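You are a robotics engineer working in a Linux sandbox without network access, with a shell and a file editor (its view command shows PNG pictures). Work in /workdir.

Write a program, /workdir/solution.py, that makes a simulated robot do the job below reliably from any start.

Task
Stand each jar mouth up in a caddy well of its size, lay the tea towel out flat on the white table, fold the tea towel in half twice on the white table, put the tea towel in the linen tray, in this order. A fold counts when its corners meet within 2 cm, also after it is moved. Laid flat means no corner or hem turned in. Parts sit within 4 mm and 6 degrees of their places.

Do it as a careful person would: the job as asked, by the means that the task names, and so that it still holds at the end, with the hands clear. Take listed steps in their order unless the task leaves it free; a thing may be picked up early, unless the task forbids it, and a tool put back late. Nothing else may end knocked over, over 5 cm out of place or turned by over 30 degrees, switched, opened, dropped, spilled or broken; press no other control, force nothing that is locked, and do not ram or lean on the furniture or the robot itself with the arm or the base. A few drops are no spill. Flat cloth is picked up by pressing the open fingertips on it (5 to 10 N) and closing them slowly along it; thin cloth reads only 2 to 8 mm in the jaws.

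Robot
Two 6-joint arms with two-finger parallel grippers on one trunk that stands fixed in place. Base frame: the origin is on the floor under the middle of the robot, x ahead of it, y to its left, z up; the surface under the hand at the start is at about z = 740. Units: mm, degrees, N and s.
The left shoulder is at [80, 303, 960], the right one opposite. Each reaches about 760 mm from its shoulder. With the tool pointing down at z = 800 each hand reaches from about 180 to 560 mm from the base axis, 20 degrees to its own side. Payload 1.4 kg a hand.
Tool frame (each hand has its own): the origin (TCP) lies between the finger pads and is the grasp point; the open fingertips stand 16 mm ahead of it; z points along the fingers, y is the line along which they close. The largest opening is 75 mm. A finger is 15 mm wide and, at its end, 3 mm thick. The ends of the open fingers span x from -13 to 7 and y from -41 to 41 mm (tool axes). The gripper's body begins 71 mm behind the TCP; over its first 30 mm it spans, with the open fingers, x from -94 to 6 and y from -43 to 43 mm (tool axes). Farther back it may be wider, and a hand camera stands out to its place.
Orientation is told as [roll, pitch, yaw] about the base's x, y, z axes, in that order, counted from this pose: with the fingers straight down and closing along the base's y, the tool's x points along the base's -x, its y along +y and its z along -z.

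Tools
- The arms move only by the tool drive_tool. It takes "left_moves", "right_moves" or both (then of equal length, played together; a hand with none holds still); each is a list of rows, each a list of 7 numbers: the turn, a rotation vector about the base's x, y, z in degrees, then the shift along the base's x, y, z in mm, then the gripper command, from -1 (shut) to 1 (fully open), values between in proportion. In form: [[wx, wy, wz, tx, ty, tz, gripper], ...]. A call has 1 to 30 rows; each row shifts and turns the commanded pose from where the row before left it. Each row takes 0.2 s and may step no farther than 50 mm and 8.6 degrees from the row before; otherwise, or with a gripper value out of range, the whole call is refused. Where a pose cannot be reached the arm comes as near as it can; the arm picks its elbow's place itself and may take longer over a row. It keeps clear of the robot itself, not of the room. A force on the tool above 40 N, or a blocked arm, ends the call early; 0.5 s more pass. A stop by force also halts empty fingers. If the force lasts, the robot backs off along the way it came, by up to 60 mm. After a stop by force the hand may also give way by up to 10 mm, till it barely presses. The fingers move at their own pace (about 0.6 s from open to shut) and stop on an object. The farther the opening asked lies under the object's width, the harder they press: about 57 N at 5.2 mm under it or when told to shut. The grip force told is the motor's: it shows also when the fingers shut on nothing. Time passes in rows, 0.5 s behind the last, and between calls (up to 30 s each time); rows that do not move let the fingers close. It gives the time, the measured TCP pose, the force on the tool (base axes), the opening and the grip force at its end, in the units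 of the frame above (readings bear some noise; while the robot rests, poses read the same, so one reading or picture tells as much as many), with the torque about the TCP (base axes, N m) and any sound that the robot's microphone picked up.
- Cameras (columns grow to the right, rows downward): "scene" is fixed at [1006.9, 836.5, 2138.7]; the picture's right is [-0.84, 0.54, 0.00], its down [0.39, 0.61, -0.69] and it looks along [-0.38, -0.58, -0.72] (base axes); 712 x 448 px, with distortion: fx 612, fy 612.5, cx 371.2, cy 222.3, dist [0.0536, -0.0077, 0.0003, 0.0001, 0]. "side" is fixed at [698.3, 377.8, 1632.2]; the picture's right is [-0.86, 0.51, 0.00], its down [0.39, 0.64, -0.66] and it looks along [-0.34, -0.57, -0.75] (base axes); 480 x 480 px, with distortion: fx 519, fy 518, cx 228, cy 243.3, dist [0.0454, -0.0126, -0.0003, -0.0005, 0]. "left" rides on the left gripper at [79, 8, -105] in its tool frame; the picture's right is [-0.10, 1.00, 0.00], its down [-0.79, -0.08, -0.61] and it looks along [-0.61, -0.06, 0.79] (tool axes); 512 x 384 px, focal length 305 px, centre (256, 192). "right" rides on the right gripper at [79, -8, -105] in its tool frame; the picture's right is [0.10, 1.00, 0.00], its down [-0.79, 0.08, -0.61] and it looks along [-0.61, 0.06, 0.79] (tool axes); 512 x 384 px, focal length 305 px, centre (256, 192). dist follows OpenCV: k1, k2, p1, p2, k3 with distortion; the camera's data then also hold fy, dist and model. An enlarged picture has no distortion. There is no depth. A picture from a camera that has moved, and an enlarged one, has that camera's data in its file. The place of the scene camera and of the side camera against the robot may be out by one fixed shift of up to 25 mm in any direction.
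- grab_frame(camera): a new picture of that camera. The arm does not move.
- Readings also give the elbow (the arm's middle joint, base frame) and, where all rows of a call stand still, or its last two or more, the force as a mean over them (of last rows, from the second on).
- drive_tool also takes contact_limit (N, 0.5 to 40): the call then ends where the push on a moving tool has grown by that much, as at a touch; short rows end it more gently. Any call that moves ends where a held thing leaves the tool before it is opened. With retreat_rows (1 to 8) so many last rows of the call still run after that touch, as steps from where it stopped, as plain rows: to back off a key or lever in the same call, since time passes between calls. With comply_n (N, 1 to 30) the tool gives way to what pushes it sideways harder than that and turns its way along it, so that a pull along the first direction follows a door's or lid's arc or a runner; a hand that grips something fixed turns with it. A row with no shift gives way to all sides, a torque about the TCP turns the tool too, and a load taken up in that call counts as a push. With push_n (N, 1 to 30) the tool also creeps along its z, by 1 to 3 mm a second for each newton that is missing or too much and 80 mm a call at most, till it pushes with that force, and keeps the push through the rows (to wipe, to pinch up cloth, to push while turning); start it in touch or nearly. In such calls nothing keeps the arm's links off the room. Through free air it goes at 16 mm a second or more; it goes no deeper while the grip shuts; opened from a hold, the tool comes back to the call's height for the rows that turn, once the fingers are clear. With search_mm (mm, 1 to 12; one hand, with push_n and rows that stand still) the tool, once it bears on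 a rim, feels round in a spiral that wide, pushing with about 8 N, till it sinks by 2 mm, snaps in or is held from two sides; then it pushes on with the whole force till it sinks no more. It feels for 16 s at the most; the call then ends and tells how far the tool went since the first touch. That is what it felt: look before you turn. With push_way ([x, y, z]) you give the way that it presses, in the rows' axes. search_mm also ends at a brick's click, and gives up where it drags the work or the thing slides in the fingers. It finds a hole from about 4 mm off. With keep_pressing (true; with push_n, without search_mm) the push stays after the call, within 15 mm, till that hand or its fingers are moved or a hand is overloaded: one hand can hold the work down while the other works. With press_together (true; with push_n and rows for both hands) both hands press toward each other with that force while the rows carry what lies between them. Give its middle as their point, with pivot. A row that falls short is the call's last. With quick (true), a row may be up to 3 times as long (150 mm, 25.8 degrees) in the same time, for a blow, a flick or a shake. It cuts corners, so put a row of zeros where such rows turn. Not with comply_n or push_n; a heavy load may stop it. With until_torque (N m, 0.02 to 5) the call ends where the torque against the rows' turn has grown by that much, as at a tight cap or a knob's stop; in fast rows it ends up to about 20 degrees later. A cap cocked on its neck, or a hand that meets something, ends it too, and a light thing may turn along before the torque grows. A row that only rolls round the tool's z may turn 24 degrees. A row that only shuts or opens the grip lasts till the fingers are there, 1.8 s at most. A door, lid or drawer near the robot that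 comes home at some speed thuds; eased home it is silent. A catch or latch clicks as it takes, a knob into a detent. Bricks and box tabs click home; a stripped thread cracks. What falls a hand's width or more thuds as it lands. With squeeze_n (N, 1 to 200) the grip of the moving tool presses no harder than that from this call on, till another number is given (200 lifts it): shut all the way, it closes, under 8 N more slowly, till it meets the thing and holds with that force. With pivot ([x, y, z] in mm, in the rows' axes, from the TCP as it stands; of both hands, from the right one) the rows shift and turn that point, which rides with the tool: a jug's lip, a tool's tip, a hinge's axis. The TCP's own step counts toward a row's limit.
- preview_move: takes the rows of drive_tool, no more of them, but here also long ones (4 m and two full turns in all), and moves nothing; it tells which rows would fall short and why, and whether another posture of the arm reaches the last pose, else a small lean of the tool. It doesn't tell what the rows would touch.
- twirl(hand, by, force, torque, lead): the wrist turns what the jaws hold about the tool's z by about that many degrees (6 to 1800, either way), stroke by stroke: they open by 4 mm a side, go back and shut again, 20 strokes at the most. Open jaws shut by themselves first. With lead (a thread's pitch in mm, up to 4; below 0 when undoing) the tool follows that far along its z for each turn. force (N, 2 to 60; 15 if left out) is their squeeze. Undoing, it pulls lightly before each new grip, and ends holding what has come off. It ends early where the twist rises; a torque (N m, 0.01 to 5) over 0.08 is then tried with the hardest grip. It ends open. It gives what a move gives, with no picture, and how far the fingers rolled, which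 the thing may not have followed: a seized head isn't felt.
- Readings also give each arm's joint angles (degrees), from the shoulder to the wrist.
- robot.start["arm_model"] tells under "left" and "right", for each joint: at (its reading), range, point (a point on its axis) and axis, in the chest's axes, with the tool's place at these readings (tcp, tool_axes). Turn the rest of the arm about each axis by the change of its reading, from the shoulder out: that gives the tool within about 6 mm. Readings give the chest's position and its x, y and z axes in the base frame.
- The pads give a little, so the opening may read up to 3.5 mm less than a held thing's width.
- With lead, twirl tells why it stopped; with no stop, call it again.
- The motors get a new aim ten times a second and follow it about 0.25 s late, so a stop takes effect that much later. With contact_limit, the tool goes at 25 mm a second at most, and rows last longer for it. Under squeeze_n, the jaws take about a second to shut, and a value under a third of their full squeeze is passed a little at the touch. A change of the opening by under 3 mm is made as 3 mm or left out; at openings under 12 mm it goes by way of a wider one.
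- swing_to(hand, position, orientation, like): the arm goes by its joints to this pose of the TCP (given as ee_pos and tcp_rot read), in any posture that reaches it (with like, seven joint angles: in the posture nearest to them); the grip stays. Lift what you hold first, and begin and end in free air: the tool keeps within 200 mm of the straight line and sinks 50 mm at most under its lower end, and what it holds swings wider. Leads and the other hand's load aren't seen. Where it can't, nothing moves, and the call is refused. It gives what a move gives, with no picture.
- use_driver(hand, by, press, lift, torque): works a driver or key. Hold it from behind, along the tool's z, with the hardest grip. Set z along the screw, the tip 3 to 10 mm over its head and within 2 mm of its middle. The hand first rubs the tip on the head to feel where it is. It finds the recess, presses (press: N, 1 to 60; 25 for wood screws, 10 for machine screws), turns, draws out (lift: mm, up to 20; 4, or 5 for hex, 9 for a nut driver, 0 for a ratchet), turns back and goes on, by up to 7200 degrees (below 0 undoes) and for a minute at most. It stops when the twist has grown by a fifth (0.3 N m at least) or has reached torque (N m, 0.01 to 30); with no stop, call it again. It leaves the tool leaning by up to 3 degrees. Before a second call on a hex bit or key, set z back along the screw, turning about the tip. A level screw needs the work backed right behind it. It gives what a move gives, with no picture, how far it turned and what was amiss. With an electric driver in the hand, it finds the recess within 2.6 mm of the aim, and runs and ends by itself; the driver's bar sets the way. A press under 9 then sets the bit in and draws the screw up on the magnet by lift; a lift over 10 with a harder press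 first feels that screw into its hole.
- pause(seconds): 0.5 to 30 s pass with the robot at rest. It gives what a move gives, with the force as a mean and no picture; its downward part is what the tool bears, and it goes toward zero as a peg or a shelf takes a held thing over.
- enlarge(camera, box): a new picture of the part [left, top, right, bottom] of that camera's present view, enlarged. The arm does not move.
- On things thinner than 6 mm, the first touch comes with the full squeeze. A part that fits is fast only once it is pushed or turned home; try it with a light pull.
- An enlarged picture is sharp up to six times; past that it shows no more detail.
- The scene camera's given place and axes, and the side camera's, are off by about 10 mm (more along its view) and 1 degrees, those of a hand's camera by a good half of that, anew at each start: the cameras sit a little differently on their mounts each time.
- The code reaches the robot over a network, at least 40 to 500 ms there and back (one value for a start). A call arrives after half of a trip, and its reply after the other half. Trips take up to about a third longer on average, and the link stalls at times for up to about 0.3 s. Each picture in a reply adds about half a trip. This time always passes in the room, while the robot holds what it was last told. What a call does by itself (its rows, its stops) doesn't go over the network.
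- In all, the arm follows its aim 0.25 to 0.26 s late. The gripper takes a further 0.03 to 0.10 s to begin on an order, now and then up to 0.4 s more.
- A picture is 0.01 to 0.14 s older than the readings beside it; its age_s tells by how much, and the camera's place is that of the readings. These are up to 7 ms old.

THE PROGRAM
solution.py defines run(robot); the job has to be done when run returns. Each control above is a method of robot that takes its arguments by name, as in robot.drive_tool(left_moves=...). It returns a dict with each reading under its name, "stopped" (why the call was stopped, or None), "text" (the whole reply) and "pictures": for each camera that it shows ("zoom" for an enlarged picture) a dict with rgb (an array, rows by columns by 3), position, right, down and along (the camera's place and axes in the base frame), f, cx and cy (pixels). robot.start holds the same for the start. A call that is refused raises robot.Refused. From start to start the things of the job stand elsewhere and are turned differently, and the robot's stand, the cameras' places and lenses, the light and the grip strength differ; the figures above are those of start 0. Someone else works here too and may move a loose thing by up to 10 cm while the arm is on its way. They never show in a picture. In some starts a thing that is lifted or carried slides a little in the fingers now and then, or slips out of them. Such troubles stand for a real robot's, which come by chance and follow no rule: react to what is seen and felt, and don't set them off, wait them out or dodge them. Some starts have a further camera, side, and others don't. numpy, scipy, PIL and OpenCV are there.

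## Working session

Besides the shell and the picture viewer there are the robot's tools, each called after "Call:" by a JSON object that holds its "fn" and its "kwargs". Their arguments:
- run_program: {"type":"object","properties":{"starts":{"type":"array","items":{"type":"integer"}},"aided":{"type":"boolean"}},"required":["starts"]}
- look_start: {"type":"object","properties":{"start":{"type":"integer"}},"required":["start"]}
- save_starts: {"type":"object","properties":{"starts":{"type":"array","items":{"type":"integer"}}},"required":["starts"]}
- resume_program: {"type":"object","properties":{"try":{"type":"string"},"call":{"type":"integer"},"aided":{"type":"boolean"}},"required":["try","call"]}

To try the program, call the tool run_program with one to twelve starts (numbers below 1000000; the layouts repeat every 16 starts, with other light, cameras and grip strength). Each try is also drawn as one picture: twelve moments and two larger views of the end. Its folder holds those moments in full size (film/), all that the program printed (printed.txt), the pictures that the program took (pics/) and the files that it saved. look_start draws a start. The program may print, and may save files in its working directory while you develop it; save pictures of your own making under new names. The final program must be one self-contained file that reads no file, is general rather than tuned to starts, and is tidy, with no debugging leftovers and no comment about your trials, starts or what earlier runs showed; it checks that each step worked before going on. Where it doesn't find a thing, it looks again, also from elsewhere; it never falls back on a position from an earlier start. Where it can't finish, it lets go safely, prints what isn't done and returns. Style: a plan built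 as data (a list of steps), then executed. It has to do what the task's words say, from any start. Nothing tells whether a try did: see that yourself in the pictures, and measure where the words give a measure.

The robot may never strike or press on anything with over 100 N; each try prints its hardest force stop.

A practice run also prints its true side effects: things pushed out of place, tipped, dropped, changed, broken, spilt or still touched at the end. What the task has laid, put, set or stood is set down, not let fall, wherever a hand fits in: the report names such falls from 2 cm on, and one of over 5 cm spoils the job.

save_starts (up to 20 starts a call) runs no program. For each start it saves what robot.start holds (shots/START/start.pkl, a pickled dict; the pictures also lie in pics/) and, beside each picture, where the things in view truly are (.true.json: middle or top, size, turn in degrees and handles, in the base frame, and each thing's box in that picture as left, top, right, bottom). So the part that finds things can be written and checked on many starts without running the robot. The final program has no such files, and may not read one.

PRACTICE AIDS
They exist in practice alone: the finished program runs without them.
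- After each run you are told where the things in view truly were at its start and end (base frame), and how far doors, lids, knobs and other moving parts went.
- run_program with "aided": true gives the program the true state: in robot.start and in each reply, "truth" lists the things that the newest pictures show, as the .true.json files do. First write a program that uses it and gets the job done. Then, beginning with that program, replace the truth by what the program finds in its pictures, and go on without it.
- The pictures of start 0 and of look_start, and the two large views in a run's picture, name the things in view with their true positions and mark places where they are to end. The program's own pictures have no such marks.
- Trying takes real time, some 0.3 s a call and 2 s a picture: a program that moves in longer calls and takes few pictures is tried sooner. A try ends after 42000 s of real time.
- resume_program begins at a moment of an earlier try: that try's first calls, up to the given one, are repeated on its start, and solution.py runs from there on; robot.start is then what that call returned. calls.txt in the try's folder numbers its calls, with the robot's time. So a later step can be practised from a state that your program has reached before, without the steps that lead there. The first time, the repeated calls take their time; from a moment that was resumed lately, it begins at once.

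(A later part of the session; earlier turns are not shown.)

```bash
cd /workdir; cat dev/x_jars.py; cat dev/fake.py; cat dev/lg.py dev/o.sh dev/ed.py; cat src/35_calib.py | sed -n 1,80p
```

```text
def truth_map(st,robot):
    tt=[t for t in robot.known.values() if t['name']=='white table'][0]; T=Landmark.table([*tt['top'][:2],tt['yaw']*DEG])
    return lambda p: st.room.table.to_room(T.to_own(np.array(p,float)))
def jar_truth(robot,st,m):
    f=truth_map(st,robot); js=robot.thing('washed'); c=robot.known['jar caddy']
    if not js: return None
    t=min(js,key=lambda t:norm(f(t['centre'])-m.arm.pose[0])); C=Landmark.caddy([*c['centre'][:2],(c['yaw']+90)*DEG])
    return ((C.to_own(np.array(t['centre']))-[WELL_PLACES[m.plan.well or 0],0,m.kind.height/2+774])@C.axes.T).round(),t['tilt'],c['centre'][:2],c['yaw']
def experiment(robot):
    st=Station(robot)
    trace('measure_jar',lambda r,v,k,f,*a:((r[0]-f).round(1),round(float(r[2]),2)) if norm(r[0]-f)>2.5 or r[2]<.4 else ...)
    trace('measure_caddy',lambda r,*a:(r[0][:3].round(1),round(float(r[1]),2)))
    trace('twist_to',lambda r,m,*a:((m.foot-m.mouth).round(),jar_truth(robot,st,m),m.arm.force),JarMove)
    views=survey(st)
    save(st,'survey'); rng=np.random.default_rng(startno())
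    while any(j.well is None for j in st.room.jars):
        t=JarPlanner(st).next_transfer(); say('PLAN',t.jar.kind.name,t.jar.foot,t.well,t.arm.name,np.array([t.lean,t.pick_yaw,t.place_yaw])/DEG,t.merit)
        m=JarMove(st,t); arm=m.arm; m.pick(); say('picked',arm.width,arm.grip_force,m.foot_in_tool)
        if t.well is None:
            m.carry(t.goal); m.move(m.holding(t.goal-3*UP,t.place_yaw),rest=2); t.jar.foot=at_height(m.foot,TABLE_Z); m.release(); continue
        lo=m.lookout(); m.carry(lo); say('lookout',lo-t.goal)
        m.mouth=mouth=m.sight_well(); m.check_grip(); m.carry(mouth)
        for k in range(5):
            err=4*heading(rng.uniform(0,6.3))*(k==0)
            ok=m.enter(mouth+err); say('ENTER',k,err,ok)
            if ok and k: break
            m.twist_to(m.foot,at_height(m.foot,CARRY_Z),np.zeros((2,3)),1); m.check_grip()
            if not ok: m.carry(lo); m.mouth=mouth=m.sight_well(); m.carry(mouth)
        say('SEAT',m.seat(mouth))
        m.release(); t.jar.foot,t.jar.well=t.goal,t.well; st.look(m.camera); say('RELEASED',jar_truth(robot,st,m))
    st.park(); save(st,'jars')
"""Smoke test: a kinematic stand-in robot that draws only the caddy."""
import sys,os,runpy,pickle,numpy as np,cv2
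sys.path.insert(0,'/workdir/dev'); import sol,truth,t14
from scipy.spatial.transform import Rotation
class R:
    class Refused(Exception): pass
    def __init__(s,n):
        s.start=pickle.load(open(f'/workdir/shots/{n}/start.pkl','rb')); s.start['truth']=truth.things(n); s.r={k:v for k,v in s.start.items() if k!='pictures'}
        s.arms={h:sol.Arm(h,s.r) for h in('left','right')}; s.pose={h:a.forward(a.read) for h,a in s.arms.items()}
        s.room=t14.fake_station(n).room; s.r['text']=''
        c=s.start['truth'][0]; s.cad=sol.Landmark.caddy([*c['centre'][:2],np.radians(c['yaw']+90)])
    def drive_tool(s,**k):
        for h in s.arms:
            p,R_=s.pose[h]
            for row in k.get(h+'_moves',[]):
                assert np.linalg.norm(row[:3])<=8.6 and np.linalg.norm(row[3:6])<=50,row
                p=p+row[3:6]; R_=sol.from_rotvec(np.radians(row[:3]))@R_; s.r[h+'_width']=(row[6]+1)*37.5; s.r['time']+=.2
            for j in s.room.jars:
                if abs(s.r[h+'_width']-(2*j.kind.radius-14))<.1: s.r[h+'_width']=2*j.kind.radius-1
            s.pose[h]=p,R_; s.r[h+'_ee_pos']=p; s.r[h+'_tcp_rot']=Rotation.from_matrix(R_@np.diag([-1,1,-1])).as_euler('xyz',degrees=True)
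        return dict(s.r)
    def enlarge(s,camera,box=None):
        P=dict(s.start['pictures'][camera]); H,W=P['rgb'].shape[:2]; P.pop('dist',0)
        if camera in s.arms:
            p,R_=s.pose[camera]; a,b=sol.CAMERA_MOUNT[camera]; P['position']=p+R_@a; P['right'],P['down'],P['along']=(R_@b).T
        if box:
            z=min(W/(box[2]-box[0]),H/(box[3]-box[1])); P['f']*=z; P['cx']=W/2+(P['cx']-(box[0]+box[2])/2)*z; P['cy']=H/2+(P['cy']-(box[1]+box[3])/2)*z
        im=np.full((H,W,3),120,np.uint8)
        def poly(X,c):
            d=(X-P['position'])@np.array([P['right'],P['down'],P['along']]).T
            if d[:,2].min()>10: cv2.fillPoly(im,[((d[:,:2]/d[:,2:]*P['f']+[P['cx']-.5,P['cy']-.5])*16).astype(np.int32)],c,cv2.LINE_AA,4)
        def line(X,c,w):
            d=(X-P['position'])@np.array([P['right'],P['down'],P['along']]).T
            if d[:,2].min()>10: cv2.polylines(im,[((d[:,:2]/d[:,2:]*P['f']+[P['cx']-.5,P['cy']-.5])*16).astype(np.int32)],True,c,max(1,int(w*P['f']/d[:,2].mean())),cv2.LINE_AA,4)
        for u in np.linspace(-465,465,7)[:-1]:
            for v in np.linspace(-290,290,5)[:-1]: poly(s.room.table.to_room(np.array([[u,v,740],[u+155,v,740],[u+155,v+145,740],[u,v+145,740]])),(210,210,210))
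        line(s.room.tray.corners-[0,0,10],(60,60,60),12)
        poly(s.cad.corners,(210,160,90))
        for j in s.room.jars:
            for z,r in j.kind.rings: line(j.foot+sol.at_height(r*sol.heading(np.arange(0,6.28,.2)),z),(90,90,90),.7)
        for X in s.cad.outlines[0].points.reshape(4,-1,3): poly(s.cad.to_room(X),(90,70,40))
        P['rgb']=im; return {'pictures':{('zoom' if box else camera):P},'stopped':None}
    grab_frame=enlarge
    def swing_to(s,**k): return dict(s.r)
    pause=swing_to
os.makedirs('/tmp/fake_start'+sys.argv[1],exist_ok=True); os.chdir('/tmp/fake_start'+sys.argv[1])
G=runpy.run_path('/workdir/solution.py'); G['FRICTION_LAG'][:]=1e-6; G['FRICTION_PER_LOAD'][:]=0; G['SAG_PER_LOAD'][:]=0; G['GEAR_PLAY'][:]=0; g=G['run'].__globals__; mj=g['measure_jar']; g['measure_jar']=lambda v,k,f,a,sp:(mj(v,k,f,a,sp) and f,a,.5); mc=g['measure_caddy']; g['measure_caddy']=lambda *a:(mc(*a)[0],.5); G['run'](R(int(sys.argv[1])))
import pickle,cv2,numpy as np,glob,sys
sys.path.insert(0,'/workdir/dev')
np.set_printoptions(precision=2,suppress=True,linewidth=200)
def load(run,decode=True):
    out=[]
    with open(f'/workdir/runs/{run}/log.pk','rb') as f:
        while True:
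            try: n,k,r=pickle.load(f)
            except EOFError: break
            if decode:
                for p in r['pictures'].values(): p['rgb']=cv2.imdecode(p['rgb'],1)
            out.append((n,k,r))
    return out
def state(run):
    import sol
    S=pickle.load(open(f'/workdir/runs/{run}/state.pk','rb'))
    for vs in S[1:]:
        for v in vs:
            if not hasattr(v,'filled'): v.filled=(v.rgb.max(2)>0).astype(np.uint8) if not v.camera.arm else np.ones(v.rgb.shape[:2],np.uint8)
            v.refresh()
    return S
def to_mine(st,n):
    """rigid map truth->my frame from the caddy"""
    import truth,sol
    c=truth.things(n%16)[0]; T=sol.Landmark.caddy([*c['centre'][:2],np.radians(c['yaw']+90)])
    a=sol.bearing(st.room.caddy.middle)-sol.bearing(T.middle); R=sol.turn_about(2,a); d=st.room.caddy.middle-R@T.middle
    return lambda p:R@np.array(p,float)+d, a
ALL=[0,1,2,3,4,5,6,8,10,11,13,15]
def logviews(run,st):
    """all pictures of a run as Views under st's calibration"""
    import sol
    out={}
    for i,(n,k,r) in enumerate(load(run)):
        if 'left_ee_pos' in r:
            for a in st.arms:
                old=a.read; a.take(r); a.sense=np.where(abs(a.read-old)>0.002,np.sign(a.read-old),a.sense)
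        if n in('grab_frame','enlarge'): out[i]=sol.View(st.cameras[k['camera']],list(r['pictures'].values())[0],st.arms); out[i].truth=r.get('truth')
    return out
#!/bin/bash
# o.sh RUN "starts" [grep -v pattern] [width]
for n in $2; do echo "== $n"; grep -v "${3:-zzzz}" /workdir/runs/$1_start$n/out.txt | sed 's/np.float64//g; s/np.float32//g; s/array//g; s/  */ /g; s/ r[0-9]* c[0-9]*\]/]/' | cut -c1-${4:-170}; done
def sub(p,*pairs):
    p='/workdir/src/'+p if not p.startswith('/') else p; s=open(p).read()
    for a,b in pairs:
        assert s.count(a)==1,(p,a,s.count(a)); s=s.replace(a,b)
    open(p,'w').write(s)
def between(p,start,end,new):
    """replace from `start` up to (not including) `end` (None: to the end)"""
    p='/workdir/src/'+p if not p.startswith('/') else p; s=open(p).read()
    assert s.count(start)==1,(p,start,s.count(start)); i=s.index(start); j=s.index(end,i+1) if end else len(s)
    open(p,'w').write(s[:i]+new+s[j:])
# ------------------------------------------------------------------------------------- calibration

CADDY_HALF, CADDY_TOP = np.array([143.0, 40.0]), TABLE_Z + 34
WELL_PLACES, WELL_RADII = np.array([-110.0, -48.0, 23.0, 101.0]), np.array([22.0, 22.0, 29.0, 29.0])
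TABLE_HALF = np.array([465.0, 290.0])
TRAY_HALF, TRAY_TOP, TRAY_FLOOR = np.array([127.5, 107.5]), TABLE_Z + 25, TABLE_Z + 4

OFFSET_SPREAD = np.array([1.5, 0.7, 0.9, 2.0, 2.5, 5.0]) * DEG
MOUNT_SPREAD = np.array([5, 4, 6, 0.4 * DEG, 0.4 * DEG, 0.4 * DEG])
STAND_SPREAD = np.array([20, 20, 25, 1.5 * DEG, 1.5 * DEG, 1.5 * DEG])
JOINT_SCATTER = np.array([0.08, 0.08, 0.1, 0.15, 0.12, 0.12]) * DEG


@dataclass
class Outline:
    """A level edge of a thing, in its own axes; the colour mix falls off along the normals."""
    points: np.ndarray
    normals: np.ndarray
    mix: tuple
    is_rim: bool = False


def rectangle_outline(half, z, step, mix, inset=4.0, is_rim=False):
    points, normals = [], []
    for axis, sign in itertools.product((0, 1), (-1, 1)):
        for t in np.arange(inset - half[1 - axis], half[1 - axis] - inset, step):
            points.append(np.roll([sign * half[axis], t], axis))
            normals.append(np.roll([sign, 0], axis))
    return Outline(at_height(points, z), at_height(normals, 0.0), mix, is_rim)


def well_outline():
    ring = heading(np.arange(0, 2 * np.pi, np.pi / 16))
    points = [radius * ring + [x, 0, CADDY_TOP] for x, radius in zip(WELL_PLACES, WELL_RADII)]
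    return Outline(np.vstack(points), np.vstack([-ring] * 4), (1, 0, 0))


class Landmark:
    """A rigid, oblong thing of known shape; `place` is its x, y and heading."""

    def __init__(self, place, half, top, outlines):
        self.place, self.half, self.top, self.outlines = np.array(place, float), half, top, outlines

    @classmethod
    def caddy(cls, place):
        edge = rectangle_outline(CADDY_HALF, CADDY_TOP, 7, (1, 0, -0.6))
        return cls(place, CADDY_HALF, CADDY_TOP, [well_outline(), edge])

    @classmethod
    def table(cls, place):
        return cls(place, TABLE_HALF, TABLE_Z, [rectangle_outline(TABLE_HALF, TABLE_Z, 14, (0, 0.4, 0.6))])

    @classmethod
    def tray(cls, place):
        rim = rectangle_outline(TRAY_HALF, TRAY_TOP, 7, (0.3, 0.4, 0.3), inset=18, is_rim=True)
        return cls(place, TRAY_HALF, TRAY_TOP, [rim])

    @property
    def axes(self):
        return turn_about(2, self.place[2])

    @property
    def middle(self):
        return at_height(self.place, self.top)

    @property
    def corners(self):
        return self.to_room(at_height(self.half * [[1, 1], [-1, 1], [-1, -1], [1, -1]], self.top))

    @property
    def edges(self):
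        """The points of all outlines, their normals and the colour mix that shows each best."""
        return (np.vstack([self.to_room(outline.points) for outline in self.outlines]),
                np.vstack([outline.normals for outline in self.outlines]) @ self.axes.T,
                np.vstack([[outline.mix] * len(outline.points) for outline in self.outlines]))

    def to_room(self, points):
        return points @ self.axes.T + at_height(self.place, 0.0)

    def to_own(self, points):
```

```bash
cd /workdir; python3 - <<'E'
s=open('dev/x_jars.py').read()
i=s.index('def experiment')
s=s[:i]+'''def trace_jars(robot,st):
    trace('measure_jar',lambda r,v,k,f,*a:((r[0]-f).round(1),round(float(r[2]),2)) if norm(r[0]-f)>4 or r[2]<.36 else ...)
    trace('measure_caddy',lambda r,*a:(r[0][:3].round(1),round(float(r[1]),2)))
    trace('next_transfer',lambda t,p:(t.jar.kind.name,t.jar.foot,t.well,t.arm.name,np.array([t.lean,t.pick_yaw,t.place_yaw])/DEG,round(t.merit,1)),JarPlanner)
    for n in('enter','seat'): trace(n,lambda r,m,*a:(r,(m.foot-m.mouth).round(),jar_truth(robot,st,m)),JarMove)
    trace('run',lambda r,m:jar_truth(robot,st,m),JarMove)
    trace('check_grip',lambda r,m:'SLID' if r else ...,JarMove)
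    trace('look_for_jars',lambda r,st:[(j.kind.name,j.foot.round(),j.well) for j in st.room.jars])
    trace('resync',lambda r,*a:'',Rig)
def experiment(robot):
    st=Station(robot); trace_jars(robot,st)
    survey(st); save(st,'survey')
    stand_jars(st)
    st.park(); save(st,'jars')
    st.watch(table_points(st.room.table))
'''
open('dev/x_jars.py','w').write(s)
E
python3 build.py x_jars.py; timeout 500 python3 dev/fake.py 2; tail -n 30 /tmp/fake_start2/out.txt | cut -c1-200
```

```text
1933 lines
[48 69s r14 c13] SAVED survey after call 48
[48 69s r15 c13] next_transfer ('small', array([612.44, 174.3 , 740.  ]), 0, 'left', array([ 25.  , -12.82,   6.3 ]), np.float64(16.7))
Traceback (most recent call last):
  File "/workdir/solution.py", line 1898, in run
    try: experiment(SPY)
         ~~~~~~~~~~^^^^^
  File "/workdir/solution.py", line 1930, in experiment
    stand_jars(st)
    ~~~~~~~~~~^^^^
  File "/workdir/solution.py", line 1856, in stand_jars
    JarMove(station, JarPlanner(station).next_transfer()).run()
    ~~~~~~~~~~~~~~~~~~~~~~~~~~~~~~~~~~~~~~~~~~~~~~~~~~~~~~~~~^^
  File "/workdir/solution.py", line 1887, in g
    try: r=f(*a,**k)
           ~^^^^^^^^
  File "/workdir/solution.py", line 1835, in run
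    self.pick()
    ~~~~~~~~~^^
  File "/workdir/solution.py", line 1702, in pick
    foot, _ = self.sight_jar(foot, axes, [5, 5, 2.5, 0, 0, 0])
              ~~~~~~~~~~~~~~^^^^^^^^^^^^^^^^^^^^^^^^^^^^^^^^^^
  File "/workdir/solution.py", line 1681, in sight_jar
    foot, axes, clarity = measure_jar(self.station.look(self.camera), self.kind, foot, axes, spreads, lowest)
                          ~~~~~~~~~~~^^^^^^^^^^^^^^^^^^^^^^^^^^^^^^^^^^^^^^^^^^^^^^^^^^^^^^^^^^^^^^^^^^^^^^^^
  File "/workdir/solution.py", line 1887, in g
    try: r=f(*a,**k)
           ~^^^^^^^^
TypeError: <lambda>() takes 5 positional arguments but 6 were given

[51 79s r15 c13] END maxrss 186
```

```bash
cd /workdir; sed -i "s/lambda v,k,f,a,sp:(mj(v,k,f,a,sp) and f,a,.5)/lambda v,k,f,a,*sp:(mj(v,k,f,a,*sp) and f,a,.5)/" dev/fake.py; python3 build.py x_jars.py; timeout 500 python3 dev/fake.py 2; tail -n 30 /tmp/fake_start2/out.txt | cut -c1-200
```

```text
1933 lines
[48 69s r13 c14] SAVED survey after call 48
[48 69s r13 c15] next_transfer ('small', array([612.44, 174.3 , 740.  ]), 0, 'left', array([ 25.  , -12.82,   6.3 ]), np.float64(16.7))
[60 87s r14 c16] measure_caddy (array([-0.6,  0.2, -0.6]), 0.5)
[67 96s r14 c16] enter (np.True_, array([  0.,  -3., -16.]), (array([ 117., -176.,  -34.]), 0, [388.0, 342.0], 92.0))
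[68 98s r14 c16] seat (True, array([  0.,  -1., -28.]), (array([ 117., -176.,  -34.]), 0, [388.0, 342.0], 92.0))
[72 101s r14 c16] run (array([ 117., -176.,  -34.]), 0, [388.0, 342.0], 92.0)
[72 101s r14 c17] next_transfer ('large', array([710.69, 227.3 , 740.  ]), 2, 'left', array([45.  , -6.38, 32.17]), np.float64(14.7))
[84 115s r15 c18] measure_caddy (array([-0.9, -0.5, -1. ]), 0.5)
[91 125s r15 c18] enter (np.True_, array([  2.,  -3., -16.]), (array([   8., -174.,  -34.]), 0, [388.0, 342.0], 92.0))
[92 126s r15 c18] seat (True, array([  1.,  -1., -28.]), (array([   8., -174.,  -34.]), 0, [388.0, 342.0], 92.0))
[96 130s r15 c18] run (array([   8., -174.,  -34.]), 0, [388.0, 342.0], 92.0)
[96 130s r16 c18] next_transfer ('large', array([372.19, 169.8 , 740.  ]), 3, 'left', array([ -5.  , -22.64,   2.16]), np.float64(13.8))
[107 140s r16 c19] measure_caddy (array([ 0.9, -0.3,  0.1]), 0.5)
[114 149s r16 c20] enter (np.True_, array([ -0.,   3., -15.]), (array([  -3., -182.,  -48.]), 0, [388.0, 342.0], 92.0))
[115 151s r16 c20] seat (True, array([ -0.,   1., -27.]), (array([  -3., -182.,  -48.]), 0, [388.0, 342.0], 92.0))
[119 154s r16 c20] run (array([  -3., -182.,  -48.]), 0, [388.0, 342.0], 92.0)
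[119 154s r16 c20] next_transfer ('small', array([283.69, 158.3 , 740.  ]), 1, 'left', array([ 10.  , -64.35,  -1.02]), np.float64(15.7))
[130 168s r17 c21] measure_caddy (array([0.3, 0.5, 0.5]), 0.5)
[137 178s r17 c21] enter (np.True_, array([  0.,   3., -15.]), (array([ -63., -177.,  -20.]), 0, [388.0, 342.0], 92.0))
[138 180s r17 c21] seat (True, array([  0.,   1., -27.]), (array([ -63., -177.,  -20.]), 0, [388.0, 342.0], 92.0))
[142 183s r17 c21] run (array([ -63., -177.,  -20.]), 0, [388.0, 342.0], 92.0)
[143 185s r17 c21] SAVED jars after call 143
[145 185s r17 c22] END maxrss 186
```

Call:
{"fn": "run_program", "kwargs": {"starts": [0,1,2,3,4,5,6,8,9,10,11,15], "aided": true}}

```text
start 0: the program ran to its end; ended at 334 s after 182 calls; force stops 0; side effects: none; picture: runs/009_start0/film.png
truly, at the start (base frame, mm): jar caddy middle [533.0, -22.0, 757.0], turned -138.0 degrees; small washed jar middle [554.0, -207.0, 773.0], turned -109.0 degrees; small washed jar middle [418.0, -56.0, 773.0], turned -148.0 degrees; large washed jar middle [567.0, -358.0, 787.0], turned -147.0 degrees; large washed jar middle [333.0, -165.0, 787.0], turned -139.0 degrees; tea towel middle [337.0, -373.0, 763.0], its own corners [[355.0, -356.0, 741.0], [214.0, -416.0, 763.0], [297.0, -378.0, 802.0], [461.0, -342.0, 741.0]], 23% lying open; linen tray middle [26.0, -528.0, 752.0], turned -135.0 degrees
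truly, at the end (base frame, mm): jar caddy middle [534.0, -24.0, 757.0], turned -138.0 degrees; small washed jar middle [460.0, 58.0, 783.0], turned -78.0 degrees; small washed jar middle [501.0, 12.0, 783.0], turned -137.0 degrees; large washed jar middle [601.0, -99.0, 797.0], turned -119.0 degrees; large washed jar middle [549.0, -40.0, 797.0], turned -113.0 degrees; tea towel middle [337.0, -373.0, 763.0], its own corners [[355.0, -356.0, 741.0], [214.0, -416.0, 763.0], [297.0, -378.0, 802.0], [461.0, -342.0, 741.0]], 23% lying open; linen tray middle [26.0, -528.0, 752.0], turned -135.0 degrees

start 1: the program ran to its end; ended at 305 s after 177 calls; force stops 0; side effects: none; picture: runs/009_start1/film.png
truly, at the start (base frame, mm): jar caddy middle [563.0, 397.0, 757.0], turned -108.0 degrees; small washed jar middle [315.0, 358.0, 773.0], turned 122.0 degrees; small washed jar middle [332.0, 94.0, 773.0], turned -70.0 degrees; large washed jar middle [498.0, 188.0, 787.0], turned 0.0 degrees; large washed jar middle [415.0, 139.0, 787.0], turned -31.0 degrees; tea towel middle [500.0, -30.0, 761.0], its own corners [[495.0, -18.0, 745.0], [471.0, -165.0, 755.0], [515.0, -67.0, 799.0], [549.0, 115.0, 741.0]], 24% lying open; white table top [542.0, -35.0, 740.0], turned 90.0 degrees; tray top [442.0, -355.0, 744.0], turned -90.0 degrees; linen tray middle [442.0, -355.0, 752.0], turned -90.0 degrees
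truly, at the end (base frame, mm): jar caddy middle [560.0, 393.0, 757.0], turned -110.0 degrees; small washed jar middle [515.0, 409.0, 783.0], turned 51.0 degrees; small washed jar middle [456.0, 429.0, 783.0], turned -4.0 degrees; large washed jar middle [581.0, 385.0, 797.0], turned 8.0 degrees; large washed jar middle [657.0, 360.0, 797.0], turned -8.0 degrees; tea towel middle [500.0, -30.0, 761.0], its own corners [[495.0, -18.0, 745.0], [471.0, -165.0, 755.0], [515.0, -67.0, 799.0], [549.0, 115.0, 741.0]], 24% lying open; white table top [542.0, -35.0, 740.0], turned 90.0 degrees; tray top [442.0, -355.0, 744.0], turned -90.0 degrees; linen tray middle [442.0, -355.0, 752.0], turned -90.0 degrees

start 2: the program ran to its end; ended at 359 s after 171 calls; force stops 0; side effects: none; picture: runs/009_start2/film.png
truly, at the start (base frame, mm): jar caddy middle [388.0, 342.0, 757.0], turned 92.0 degrees; small washed jar middle [615.0, 170.0, 773.0], turned -111.0 degrees; small washed jar middle [284.0, 156.0, 773.0], turned 18.0 degrees; large washed jar middle [714.0, 223.0, 787.0], turned -6.0 degrees; large washed jar middle [373.0, 167.0, 787.0], turned 144.0 degrees; tea towel middle [504.0, -32.0, 761.0], its own corners [[509.0, 8.0, 741.0], [428.0, -138.0, 760.0], [465.0, -54.0, 798.0], [590.0, 75.0, 741.0]], 24% lying open; white table top [492.0, -35.0, 740.0], turned 90.0 degrees; tray top [392.0, -355.0, 744.0], turned -90.0 degrees; linen tray middle [392.0, -355.0, 752.0], turned -90.0 degrees
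truly, at the end (base frame, mm): jar caddy middle [388.0, 338.0, 757.0], turned 91.0 degrees; small washed jar middle [497.0, 341.0, 783.0], turned -91.0 degrees; small washed jar middle [435.0, 339.0, 783.0], turned 91.0 degrees; large washed jar middle [366.0, 338.0, 797.0], turned 40.0 degrees; large washed jar middle [286.0, 338.0, 797.0], turned 167.0 degrees; tea towel middle [504.0, -32.0, 761.0], its own corners [[509.0, 8.0, 741.0], [428.0, -138.0, 760.0], [465.0, -54.0, 798.0], [590.0, 75.0, 741.0]], 24% lying open; white table top [492.0, -35.0, 740.0], turned 90.0 degrees; tray top [392.0, -355.0, 744.0], turned -90.0 degrees; linen tray middle [392.0, -355.0, 752.0], turned -90.0 degrees

start 3: the program ran to its end; ended at 269 s after 167 calls; force stops 0; side effects: none; picture: runs/009_start3/film.png
truly, at the start (base frame, mm): jar caddy middle [454.0, 357.0, 757.0], turned 86.0 degrees; small washed jar middle [707.0, 265.0, 773.0], turned -151.0 degrees; small washed jar middle [464.0, 206.0, 773.0], turned -142.0 degrees; large washed jar middle [567.0, 248.0, 787.0], turned -90.0 degrees; large washed jar middle [391.0, 79.0, 787.0], turned -74.0 degrees; tea towel middle [543.0, -67.0, 764.0], its own corners [[541.0, -45.0, 741.0], [496.0, -157.0, 764.0], [516.0, -87.0, 823.0], [559.0, 83.0, 741.0]], 22% lying open; white table top [542.0, -35.0, 740.0], turned 90.0 degrees; tray top [442.0, -355.0, 744.0], turned -90.0 degrees; linen tray middle [442.0, -355.0, 752.0], turned -90.0 degrees
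truly, at the end (base frame, mm): jar caddy middle [452.0, 355.0, 757.0], turned 88.0 degrees; small washed jar middle [501.0, 354.0, 783.0], turned -124.0 degrees; small washed jar middle [562.0, 351.0, 783.0], turned -123.0 degrees; large washed jar middle [351.0, 358.0, 797.0], turned -31.0 degrees; large washed jar middle [429.0, 356.0, 797.0], turned -24.0 degrees; tea towel middle [543.0, -67.0, 764.0], its own corners [[541.0, -45.0, 741.0], [496.0, -157.0, 764.0], [516.0, -87.0, 823.0], [559.0, 83.0, 741.0]], 22% lying open; white table top [542.0, -35.0, 740.0], turned 90.0 degrees; tray top [442.0, -355.0, 744.0], turned -90.0 degrees; linen tray middle [442.0, -355.0, 752.0], turned -90.0 degrees

start 4: the program ran to its end; ended at 288 s after 167 calls; force stops 0; side effects: none; picture: runs/009_start4/film.png
truly, at the start (base frame, mm): jar caddy middle [452.0, 300.0, 757.0], turned -90.0 degrees; small washed jar middle [565.0, 141.0, 773.0], turned -70.0 degrees; small washed jar middle [347.0, 211.0, 773.0], turned -120.0 degrees; large washed jar middle [668.0, 85.0, 787.0], turned -152.0 degrees; large washed jar middle [395.0, 97.0, 787.0], turned 73.0 degrees; tea towel middle [509.0, -115.0, 758.0], its own corners [[502.0, -95.0, 743.0], [425.0, -222.0, 767.0], [550.0, -180.0, 765.0], [556.0, 28.0, 741.0]], 27% lying open; white table top [542.0, -85.0, 740.0], turned 90.0 degrees; tray top [442.0, -405.0, 744.0], turned -90.0 degrees
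truly, at the end (base frame, mm): jar caddy middle [452.0, 300.0, 757.0], turned -89.0 degrees; small washed jar middle [403.0, 299.0, 783.0], turned -52.0 degrees; small washed jar middle [342.0, 299.0, 783.0], turned -31.0 degrees; large washed jar middle [554.0, 301.0, 797.0], turned -164.0 degrees; large washed jar middle [474.0, 301.0, 797.0], turned 105.0 degrees; tea towel middle [509.0, -115.0, 758.0], its own corners [[502.0, -95.0, 743.0], [425.0, -222.0, 767.0], [550.0, -180.0, 765.0], [556.0, 28.0, 741.0]], 27% lying open; white table top [542.0, -85.0, 740.0], turned 90.0 degrees; tray top [442.0, -405.0, 744.0], turned -90.0 degrees; linen tray middle [442.0, -405.0, 752.0], turned -90.0 degrees

start 5: the program ran to its end; ended at 53 s after 22 calls; force stops 0; side effects: none; picture: runs/009_start5/film.png
truly, at the start (base frame, mm): jar caddy middle [436.0, 262.0, 757.0], turned -91.0 degrees; small washed jar middle [424.0, 127.0, 773.0], turned -80.0 degrees; small washed jar middle [323.0, 125.0, 773.0], turned -49.0 degrees; large washed jar middle [650.0, 43.0, 787.0], turned -61.0 degrees; large washed jar middle [344.0, 44.0, 787.0], turned -17.0 degrees; tea towel middle [447.0, -171.0, 760.0], its own corners [[466.0, -151.0, 741.0], [368.0, -294.0, 755.0], [400.0, -192.0, 792.0], [543.0, -88.0, 741.0]], 24% lying open; white table top [492.0, -135.0, 740.0], turned 90.0 degrees; tray top [392.0, -455.0, 744.0], turned -90.0 degrees; linen tray middle [392.0, -455.0, 752.0], turned -90.0 degrees
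truly, at the end (base frame, mm): jar caddy middle [436.0, 262.0, 757.0], turned -91.0 degrees; small washed jar middle [424.0, 127.0, 773.0], turned -80.0 degrees; small washed jar middle [323.0, 125.0, 773.0], turned -49.0 degrees; large washed jar middle [650.0, 43.0, 787.0], turned -61.0 degrees; large washed jar middle [344.0, 44.0, 787.0], turned -17.0 degrees; tea towel middle [447.0, -171.0, 760.0], its own corners [[466.0, -151.0, 741.0], [368.0, -294.0, 755.0], [400.0, -192.0, 792.0], [543.0, -88.0, 741.0]], 24% lying open; white table top [492.0, -135.0, 740.0], turned 90.0 degrees; tray top [392.0, -455.0, 744.0], turned -90.0 degrees

start 6: the program ran to its end; ended at 56 s after 22 calls; force stops 0; side effects: none; picture: runs/009_start6/film.png
truly, at the start (base frame, mm): jar caddy middle [455.0, 346.0, 757.0], turned 117.0 degrees; small washed jar middle [626.0, 186.0, 773.0], turned -54.0 degrees; small washed jar middle [253.0, 321.0, 773.0], turned -150.0 degrees; large washed jar middle [604.0, 61.0, 787.0], turned -59.0 degrees; large washed jar middle [440.0, 172.0, 787.0], turned -38.0 degrees; tea towel middle [485.0, -101.0, 760.0], its own corners [[476.0, -88.0, 741.0], [487.0, -232.0, 765.0], [465.0, -139.0, 780.0], [490.0, 55.0, 741.0]], 24% lying open; white table top [492.0, -85.0, 740.0], turned 90.0 degrees; tray top [392.0, -405.0, 744.0], turned -90.0 degrees; linen tray middle [392.0, -405.0, 752.0], turned -90.0 degrees
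truly, at the end (base frame, mm): jar caddy middle [455.0, 346.0, 757.0], turned 117.0 degrees; small washed jar middle [626.0, 186.0, 773.0], turned -54.0 degrees; small washed jar middle [253.0, 321.0, 773.0], turned -150.0 degrees; large washed jar middle [604.0, 61.0, 787.0], turned -59.0 degrees; large washed jar middle [440.0, 172.0, 787.0], turned -38.0 degrees; tea towel middle [485.0, -101.0, 760.0], its own corners [[476.0, -88.0, 741.0], [487.0, -232.0, 765.0], [465.0, -139.0, 780.0], [490.0, 55.0, 741.0]], 24% lying open; white table top [492.0, -85.0, 740.0], turned 90.0 degrees; tray top [392.0, -405.0, 744.0], turned -90.0 degrees

start 8: the program ran to its end; ended at 336 s after 187 calls; force stops 0; side effects: none; picture: runs/009_start8/film.png
truly, at the start (base frame, mm): jar caddy middle [425.0, 351.0, 757.0], turned -107.0 degrees; small washed jar middle [497.0, 137.0, 773.0], turned -172.0 degrees; small washed jar middle [636.0, 160.0, 773.0], turned 138.0 degrees; large washed jar middle [287.0, 123.0, 787.0], turned -147.0 degrees; large washed jar middle [386.0, 136.0, 787.0], turned 37.0 degrees; tea towel middle [384.0, -96.0, 760.0], its own corners [[383.0, -91.0, 741.0], [334.0, -211.0, 765.0], [375.0, -130.0, 787.0], [427.0, 15.0, 743.0]], 25% lying open; white table top [492.0, -85.0, 740.0], turned 90.0 degrees; tray top [392.0, -405.0, 744.0], turned -90.0 degrees; linen tray middle [392.0, -405.0, 752.0], turned -90.0 degrees
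truly, at the end (base frame, mm): jar caddy middle [422.0, 352.0, 757.0], turned -106.0 degrees; small washed jar middle [376.0, 364.0, 783.0], turned -146.0 degrees; small washed jar middle [316.0, 381.0, 783.0], turned -150.0 degrees; large washed jar middle [444.0, 345.0, 797.0], turned -77.0 degrees; large washed jar middle [519.0, 324.0, 797.0], turned 67.0 degrees; tea towel middle [384.0, -96.0, 760.0], its own corners [[383.0, -91.0, 741.0], [334.0, -211.0, 765.0], [375.0, -130.0, 787.0], [427.0, 15.0, 743.0]], 25% lying open; white table top [492.0, -85.0, 740.0], turned 90.0 degrees; tray top [392.0, -405.0, 744.0], turned -90.0 degrees; linen tray middle [392.0, -405.0, 752.0], turned -90.0 degrees

start 9: the program ran to its end; ended at 322 s after 200 calls; force stops 0; side effects: none; picture: runs/009_start9/film.png
truly, at the start (base frame, mm): jar caddy middle [341.0, 380.0, 757.0], turned -100.0 degrees; small washed jar middle [348.0, 146.0, 773.0], turned -1.0 degrees; small washed jar middle [639.0, 257.0, 773.0], turned -112.0 degrees; large washed jar middle [497.0, 218.0, 787.0], turned 13.0 degrees; large washed jar middle [301.0, 229.0, 787.0], turned -15.0 degrees; tea towel middle [419.0, -26.0, 761.0], its own corners [[428.0, -3.0, 743.0], [353.0, -140.0, 756.0], [407.0, -29.0, 787.0], [479.0, 79.0, 741.0]], 23% lying open; white table top [442.0, -35.0, 740.0], turned 90.0 degrees; tray top [342.0, -355.0, 744.0], turned -90.0 degrees; linen tray middle [342.0, -355.0, 752.0], turned -90.0 degrees
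truly, at the end (base frame, mm): jar caddy middle [339.0, 384.0, 757.0], turned -101.0 degrees; small washed jar middle [231.0, 403.0, 783.0], turned 34.0 degrees; small washed jar middle [291.0, 392.0, 783.0], turned -25.0 degrees; large washed jar middle [361.0, 380.0, 797.0], turned 23.0 degrees; large washed jar middle [438.0, 365.0, 797.0], turned 54.0 degrees; tea towel middle [419.0, -26.0, 761.0], its own corners [[428.0, -3.0, 743.0], [353.0, -140.0, 756.0], [407.0, -29.0, 787.0], [479.0, 79.0, 741.0]], 23% lying open; white table top [442.0, -35.0, 740.0], turned 90.0 degrees; tray top [342.0, -355.0, 744.0], turned -90.0 degrees; linen tray middle [342.0, -355.0, 752.0], turned -90.0 degrees

start 10: the program ran to its end; ended at 299 s after 163 calls; force stops 0; side effects: none; picture: runs/009_start10/film.png
truly, at the start (base frame, mm): jar caddy middle [369.0, 406.0, 757.0], turned -54.0 degrees; small washed jar middle [363.0, 144.0, 773.0], turned 136.0 degrees; small washed jar middle [292.0, 236.0, 773.0], turned -9.0 degrees; large washed jar middle [615.0, 221.0, 787.0], turned -83.0 degrees; large washed jar middle [274.0, 146.0, 787.0], turned -16.0 degrees; tea towel middle [481.0, -52.0, 760.0], its own corners [[504.0, -45.0, 741.0], [428.0, -164.0, 746.0], [460.0, -77.0, 789.0], [547.0, 46.0, 742.0]], 22% lying open; white table top [492.0, -35.0, 740.0], turned 90.0 degrees; tray top [392.0, -355.0, 744.0], turned -90.0 degrees; linen tray middle [392.0, -355.0, 752.0], turned -90.0 degrees
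truly, at the end (base frame, mm): jar caddy middle [368.0, 403.0, 757.0], turned -57.0 degrees; small washed jar middle [328.0, 376.0, 783.0], turned -149.0 degrees; small washed jar middle [278.0, 342.0, 783.0], turned 136.0 degrees; large washed jar middle [387.0, 415.0, 797.0], turned -54.0 degrees; large washed jar middle [452.0, 458.0, 797.0], turned 82.0 degrees; tea towel middle [481.0, -52.0, 760.0], its own corners [[504.0, -45.0, 741.0], [428.0, -164.0, 746.0], [460.0, -77.0, 789.0], [547.0, 46.0, 742.0]], 22% lying open; white table top [492.0, -35.0, 740.0], turned 90.0 degrees; tray top [392.0, -355.0, 744.0], turned -90.0 degrees; linen tray middle [392.0, -355.0, 752.0], turned -90.0 degrees

start 11: the program ran to its end; ended at 290 s after 180 calls; force stops 0; side effects: none; picture: runs/009_start11/film.png
truly, at the start (base frame, mm): jar caddy middle [423.0, 720.0, 757.0], turned -101.0 degrees; small washed jar middle [590.0, 592.0, 773.0], turned 44.0 degrees; small washed jar middle [389.0, 367.0, 773.0], turned 124.0 degrees; large washed jar middle [483.0, 574.0, 787.0], turned -19.0 degrees; large washed jar middle [337.0, 562.0, 787.0], turned -5.0 degrees; tea towel middle [476.0, 243.0, 761.0], its own corners [[476.0, 262.0, 741.0], [484.0, 99.0, 770.0], [439.0, 230.0, 796.0], [493.0, 400.0, 742.0]], 25% lying open; white table top [542.0, 265.0, 740.0], turned 90.0 degrees; tray top [442.0, -55.0, 744.0], turned -90.0 degrees; linen tray middle [442.0, -55.0, 752.0], turned -90.0 degrees
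truly, at the end (base frame, mm): jar caddy middle [423.0, 716.0, 757.0], turned -102.0 degrees; small washed jar middle [315.0, 738.0, 783.0], turned 76.0 degrees; small washed jar middle [375.0, 726.0, 783.0], turned 117.0 degrees; large washed jar middle [521.0, 696.0, 797.0], turned -19.0 degrees; large washed jar middle [445.0, 711.0, 797.0], turned -33.0 degrees; tea towel middle [476.0, 243.0, 761.0], its own corners [[476.0, 262.0, 741.0], [484.0, 99.0, 770.0], [439.0, 230.0, 796.0], [493.0, 400.0, 742.0]], 25% lying open; white table top [542.0, 265.0, 740.0], turned 90.0 degrees; tray top [442.0, -55.0, 744.0], turned -90.0 degrees

start 15: the program ran to its end; ended at 449 s after 221 calls; force stops 0; side effects: none; picture: runs/009_start15/film.png
truly, at the start (base frame, mm): jar caddy middle [320.0, 333.0, 757.0], turned 52.0 degrees; small washed jar middle [307.0, 114.0, 773.0], turned -156.0 degrees; small washed jar middle [216.0, 122.0, 773.0], turned 5.0 degrees; large washed jar middle [560.0, 179.0, 787.0], turned 70.0 degrees; large washed jar middle [233.0, 26.0, 787.0], turned 142.0 degrees; tea towel middle [350.0, -144.0, 759.0], its own corners [[339.0, -132.0, 744.0], [276.0, -260.0, 759.0], [318.0, -159.0, 792.0], [438.0, -34.0, 741.0]], 26% lying open; white table top [392.0, -135.0, 740.0], turned 90.0 degrees; tray top [292.0, -455.0, 744.0], turned -90.0 degrees; linen tray middle [292.0, -455.0, 752.0], turned -90.0 degrees
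truly, at the end (base frame, mm): jar caddy middle [318.0, 332.0, 757.0], turned 51.0 degrees; small washed jar middle [355.0, 301.0, 783.0], turned -110.0 degrees; small washed jar middle [537.0, 328.0, 760.0], turned 157.0 degrees; large washed jar middle [449.0, 235.0, 793.0], turned 64.0 degrees; large washed jar middle [240.0, 395.0, 797.0], turned -169.0 degrees; tea towel middle [350.0, -144.0, 759.0], its own corners [[339.0, -132.0, 744.0], [276.0, -260.0, 759.0], [318.0, -159.0, 792.0], [438.0, -34.0, 741.0]], 26% lying open; white table top [392.0, -135.0, 740.0], turned 90.0 degrees; tray top [292.0, -455.0, 744.0], turned -90.0 degrees; linen tray middle [292.0, -455.0, 752.0], turned -90.0 degrees
```

```bash
cd /workdir; dev/o.sh 009 "5 6 15" zzz 230; grep -c TROUBLE runs/009_*/out.txt; grep -h "TROUBLE\|SLID\|resync" runs/009_start{0,1,2,3,4,8,9,10,11}/out.txt | cut -c1-150; grep "SAVED jars" runs/009_*/out.txt
```

```text
== 5
Traceback (most recent call last):
 File "solution.py", line 1898, in run
 try: experiment(SPY)
 ~~~~~~~~~~^^^^^
 File "solution.py", line 1929, in experiment
 survey(st); save(st,'survey')
 ~~~~~~^^^^
 File "solution.py", line 1500, in survey
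 views = calibrate_on_table(station, calibrate_on_caddy(station))
 ~~~~~~~~~~~~~~~~~~^^^^^^^^^
 File "solution.py", line 1413, in calibrate_on_caddy
 views += calibrate_arm(station, arm)
 ~~~~~~~~~~~~~^^^^^^^^^^^^^^
 File "solution.py", line 1394, in calibrate_arm
 station.travel(arm, max(postures[lowest > min(0.45, 0.75 * lowest.max())][:60], key=worth), rest=2)
 ~~~~~~~~~~~~~~^^^^^^^^^^^^^^^^^^^^^^^^^^^^^^^^^^^^^^^^^^^^^^^^^^^^^^^^^^^^^^^^^^^^^^^^^^^^^^^^^^^^^
 File "solution.py", line 1273, in travel
 self.rig.follow({arm: self.route(arm, goal, ignore)}, speed, rest=rest)
 ~~~~~~~~~~^^^^^^^^^^^^^^^^^^^
 File "solution.py", line 1269, in route
 raise Trouble(f"the {arm.name} arm has no clear way")
<run_path>.Trouble: the right arm has no clear way

[22 52s] END maxrss 164
== 6
Traceback (most recent call last):
 File "solution.py", line 1898, in run
 try: experiment(SPY)
 ~~~~~~~~~~^^^^^
 File "solution.py", line 1929, in experiment
 survey(st); save(st,'survey')
 ~~~~~~^^^^
 File "solution.py", line 1500, in survey
 views = calibrate_on_table(station, calibrate_on_caddy(station))
 ~~~~~~~~~~~~~~~~~~^^^^^^^^^
 File "solution.py", line 1413, in calibrate_on_caddy
 views += calibrate_arm(station, arm)
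 ~~~~~~~~~~~~~^^^^^^^^^^^^^^
 File "solution.py", line 1394, in calibrate_arm
 station.travel(arm, max(postures[lowest > min(0.45, 0.75 * lowest.max())][:60], key=worth), rest=2)
 ~~~~~~~~~~~~~~^^^^^^^^^^^^^^^^^^^^^^^^^^^^^^^^^^^^^^^^^^^^^^^^^^^^^^^^^^^^^^^^^^^^^^^^^^^^^^^^^^^^^
 File "solution.py", line 1273, in travel
 self.rig.follow({arm: self.route(arm, goal, ignore)}, speed, rest=rest)
 ~~~~~~~~~~^^^^^^^^^^^^^^^^^^^
 File "solution.py", line 1269, in route
 raise Trouble(f"the {arm.name} arm has no clear way")
<run_path>.Trouble: the right arm has no clear way

[22 54s] END maxrss 159
== 15
[49 97s] SAVED survey after call 49
[49 97s] next_transfer ('small', ([306.76, 111.27, 740. ]), 1, 'left', ([ 20. , -61.41, -15.48]), (16.6))
[61 127s] check_grip SLID
[62 127s] measure_caddy (([-2.2, 2. , 0.9]), 0.65)
[70 142s] enter (np.True_, ([ -2., -2., -14.]), (([ -0., 1., -15.]), 1, [319.0, 331.0], 51.0))
[71 145s] seat (True, ([ -2., -2., -22.]), (([ -0., 0., -24.]), 1, [319.0, 331.0], 51.0))
[75 151s] run (([ -1., 0., -24.]), 0, [319.0, 331.0], 51.0)
[75 151s] next_transfer ('large', ([234.51, 24.02, 740. ]), 3, 'left', ([-20. , -33.69, 20.52]), (12.8))
[77 155s] measure_jar (([-0.7, 0.4, 4. ]), 0.54)
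[87 169s] measure_caddy (([-0.3, -1.5, 0.9]), 0.63)
[95 184s] measure_jar (([-2.9, -2.8, -0.9]), 0.6)
[95 184s] check_grip SLID
[95 184s] enter (np.True_, ([ -2., -0., -18.]), (([ 0., 1., -20.]), 2, [319.0, 332.0], 51.0))
[96 187s] seat (True, ([ -3., -0., -22.]), (([ -2., -1., -23.]), 2, [319.0, 332.0], 51.0))
[100 192s] run (([ 0., -1., -24.]), 0, [319.0, 332.0], 51.0)
[100 192s] next_transfer ('large', ([557.51, 180.27, 740. ]), 2, 'left', ([ 20. , -13.53, -61.1 ]), (13.8))
[113 212s] resync 
[113 212s] run TROUBLE a move fell short: stopped in row 12 (left hand): the held thing left the tool; the commanded pose is now the measured one
[139 265s] look_for_jars [('small', ([352., 302., 750.]), 1), ('large', ([235., 394., 750.]), 3), ('small', ([214., 121., 740.]), None)]
[139 265s] next_transfer ('small', ([214.01, 120.77, 740. ]), 0, 'left', ([-35. , -1.33, -70.19]), (10.1))
[152 297s] check_grip TROUBLE the fingers do not hold the small jar
[152 297s] run TROUBLE the fingers do not hold the small jar
[178 342s] look_for_jars [('small', ([352., 302., 750.]), 1), ('large', ([235., 394., 750.]), 3), ('large', ([ 44., -591., 740.]), None), ('small', ([ 38., -667., 740.]), None)]
[178 342s] next_transfer ('large', ([ 44.26, -591.23, 740. ]), None, 'right', ([ -5. , -93.09, 51.94]), (15.3))
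[181 359s] measure_jar (([ 6.9, 5.4, -0.4]), 0.12)
[181 359s] run TROUBLE a large jar is not where it should be
[207 411s] look_for_jars [('small', ([352., 302., 750.]), 1), ('large', ([235., 394., 750.]), 3), ('small', ([ 54., -520., 740.]), None)]
[207 411s] next_transfer ('small', ([ 53.51, -520.23, 740. ]), None, 'right', ([ -25. , -107.69, -12.09]), (11.8))
[211 429s] measure_jar (([6. , 2.5, 1. ]), 0.13)
[211 429s] run TROUBLE a small jar is not where it should be
Traceback (most recent call last):
 File "solution.py", line 1856, in stand_jars
 JarMove(station, JarPlanner(station).next_transfer()).run()
 ~~~~~~~~~~~~~~~~~~~~~~~~~~~~~~~~~~~~~~~~~~~~~~~~~~~~~~~~~^^
 File "solution.py", line 1887, in g
 try: r=f(*a,**k)
 ~^^^^^^^^
 File "solution.py", line 1835, in run
 self.pick()
 ~~~~~~~~~^^
 File "solution.py", line 1702, in pick
 foot, _ = self.sight_jar(foot, axes, [5, 5, 2.5, 0, 0, 0])
 ~~~~~~~~~~~~~~^^^^^^^^^^^^^^^^^^^^^^^^^^^^^^^^^^
 File "solution.py", line 1683, in sight_jar
 raise Trouble(f"a {self.kind.name} jar is not where it should be")
sol.Trouble: a small jar is not where it should be

During handling of the above exception, another exception occurred:

Traceback (most recent call last):
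 File "solution.py", line 1898, in run
 try: experiment(SPY)
 ~~~~~~~~~~^^^^^
 File "solution.py", line 1930, in experiment
 stand_jars(st)
 ~~~~~~~~~~^^^^
 File "solution.py", line 1862, in stand_jars
 look_for_jars(station)
 ~~~~~~~~~~~~~^^^^^^^^^
 File "solution.py", line 1887, in g
 try: r=f(*a,**k)
 ~^^^^^^^^
 File "solution.py", line 1494, in look_for_jars
 locate_jars(station, views)
 ~~~~~~~~~~~^^^^^^^^^^^^^^^^
 File "solution.py", line 1467, in locate_jars
 found.append((*fit_jar([view for view in views if view.shows(foot + 50 * UP)], kind, foot, 5, 1.0), kind))
 ~~~~~~~^^^^^^^^^^^^^^^^^^^^^^^^^^^^^^^^^^^^^^^^^^^^^^^^^^^^^^^^^^^^^^^^^^^^^^^^^^^^
 File "solution.py", line 1033, in fit_jar
 foot = feet[scores(feet).argmax()]
 ~~~~~~^^^^^^
 File "solution.py", line 1028, in scores
 total, shown = np.sum([jar_scores(view, lines, kind, feet) for view, lines in maps], axis=0)
 ^^^^^^^^^^^^
TypeError: cannot unpack non-iterable numpy.float64 object

[221 449s] END maxrss 212
runs/009_start0/out.txt:0
runs/009_start1/out.txt:0
runs/009_start10/out.txt:0
runs/009_start11/out.txt:0
runs/009_start15/out.txt:5
runs/009_start2/out.txt:0
runs/009_start3/out.txt:0
runs/009_start4/out.txt:0
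runs/009_start5/out.txt:0
runs/009_start6/out.txt:0
runs/009_start8/out.txt:1
runs/009_start9/out.txt:0
[163 344s r912 c20] check_grip SLID
[61 116s r332 c16] check_grip SLID
[53 114s r311 c16] run TROUBLE a small jar is not where it should be
[166 304s r810 c23] check_grip SLID
[68 127s r314 c15] check_grip SLID
[78 145s r371 c16] check_grip SLID
[150 250s r660 c19] check_grip SLID
[63 132s r318 c15] check_grip SLID
[127 243s r650 c19] check_grip SLID
[102 173s r429 c17] check_grip SLID
runs/009_start0/out.txt:[180 333s r932 c21] SAVED jars after call 180
runs/009_start1/out.txt:[175 304s r851 c20] SAVED jars after call 175
runs/009_start10/out.txt:[161 298s r847 c20] SAVED jars after call 161
runs/009_start11/out.txt:[178 290s r834 c20] SAVED jars after call 178
runs/009_start2/out.txt:[169 358s r949 c20] SAVED jars after call 169
runs/009_start3/out.txt:[165 269s r806 c21] SAVED jars after call 165
runs/009_start4/out.txt:[165 288s r800 c20] SAVED jars after call 165
runs/009_start8/out.txt:[185 335s r922 c24] SAVED jars after call 185
runs/009_start9/out.txt:[198 322s r920 c21] SAVED jars after call 198
```

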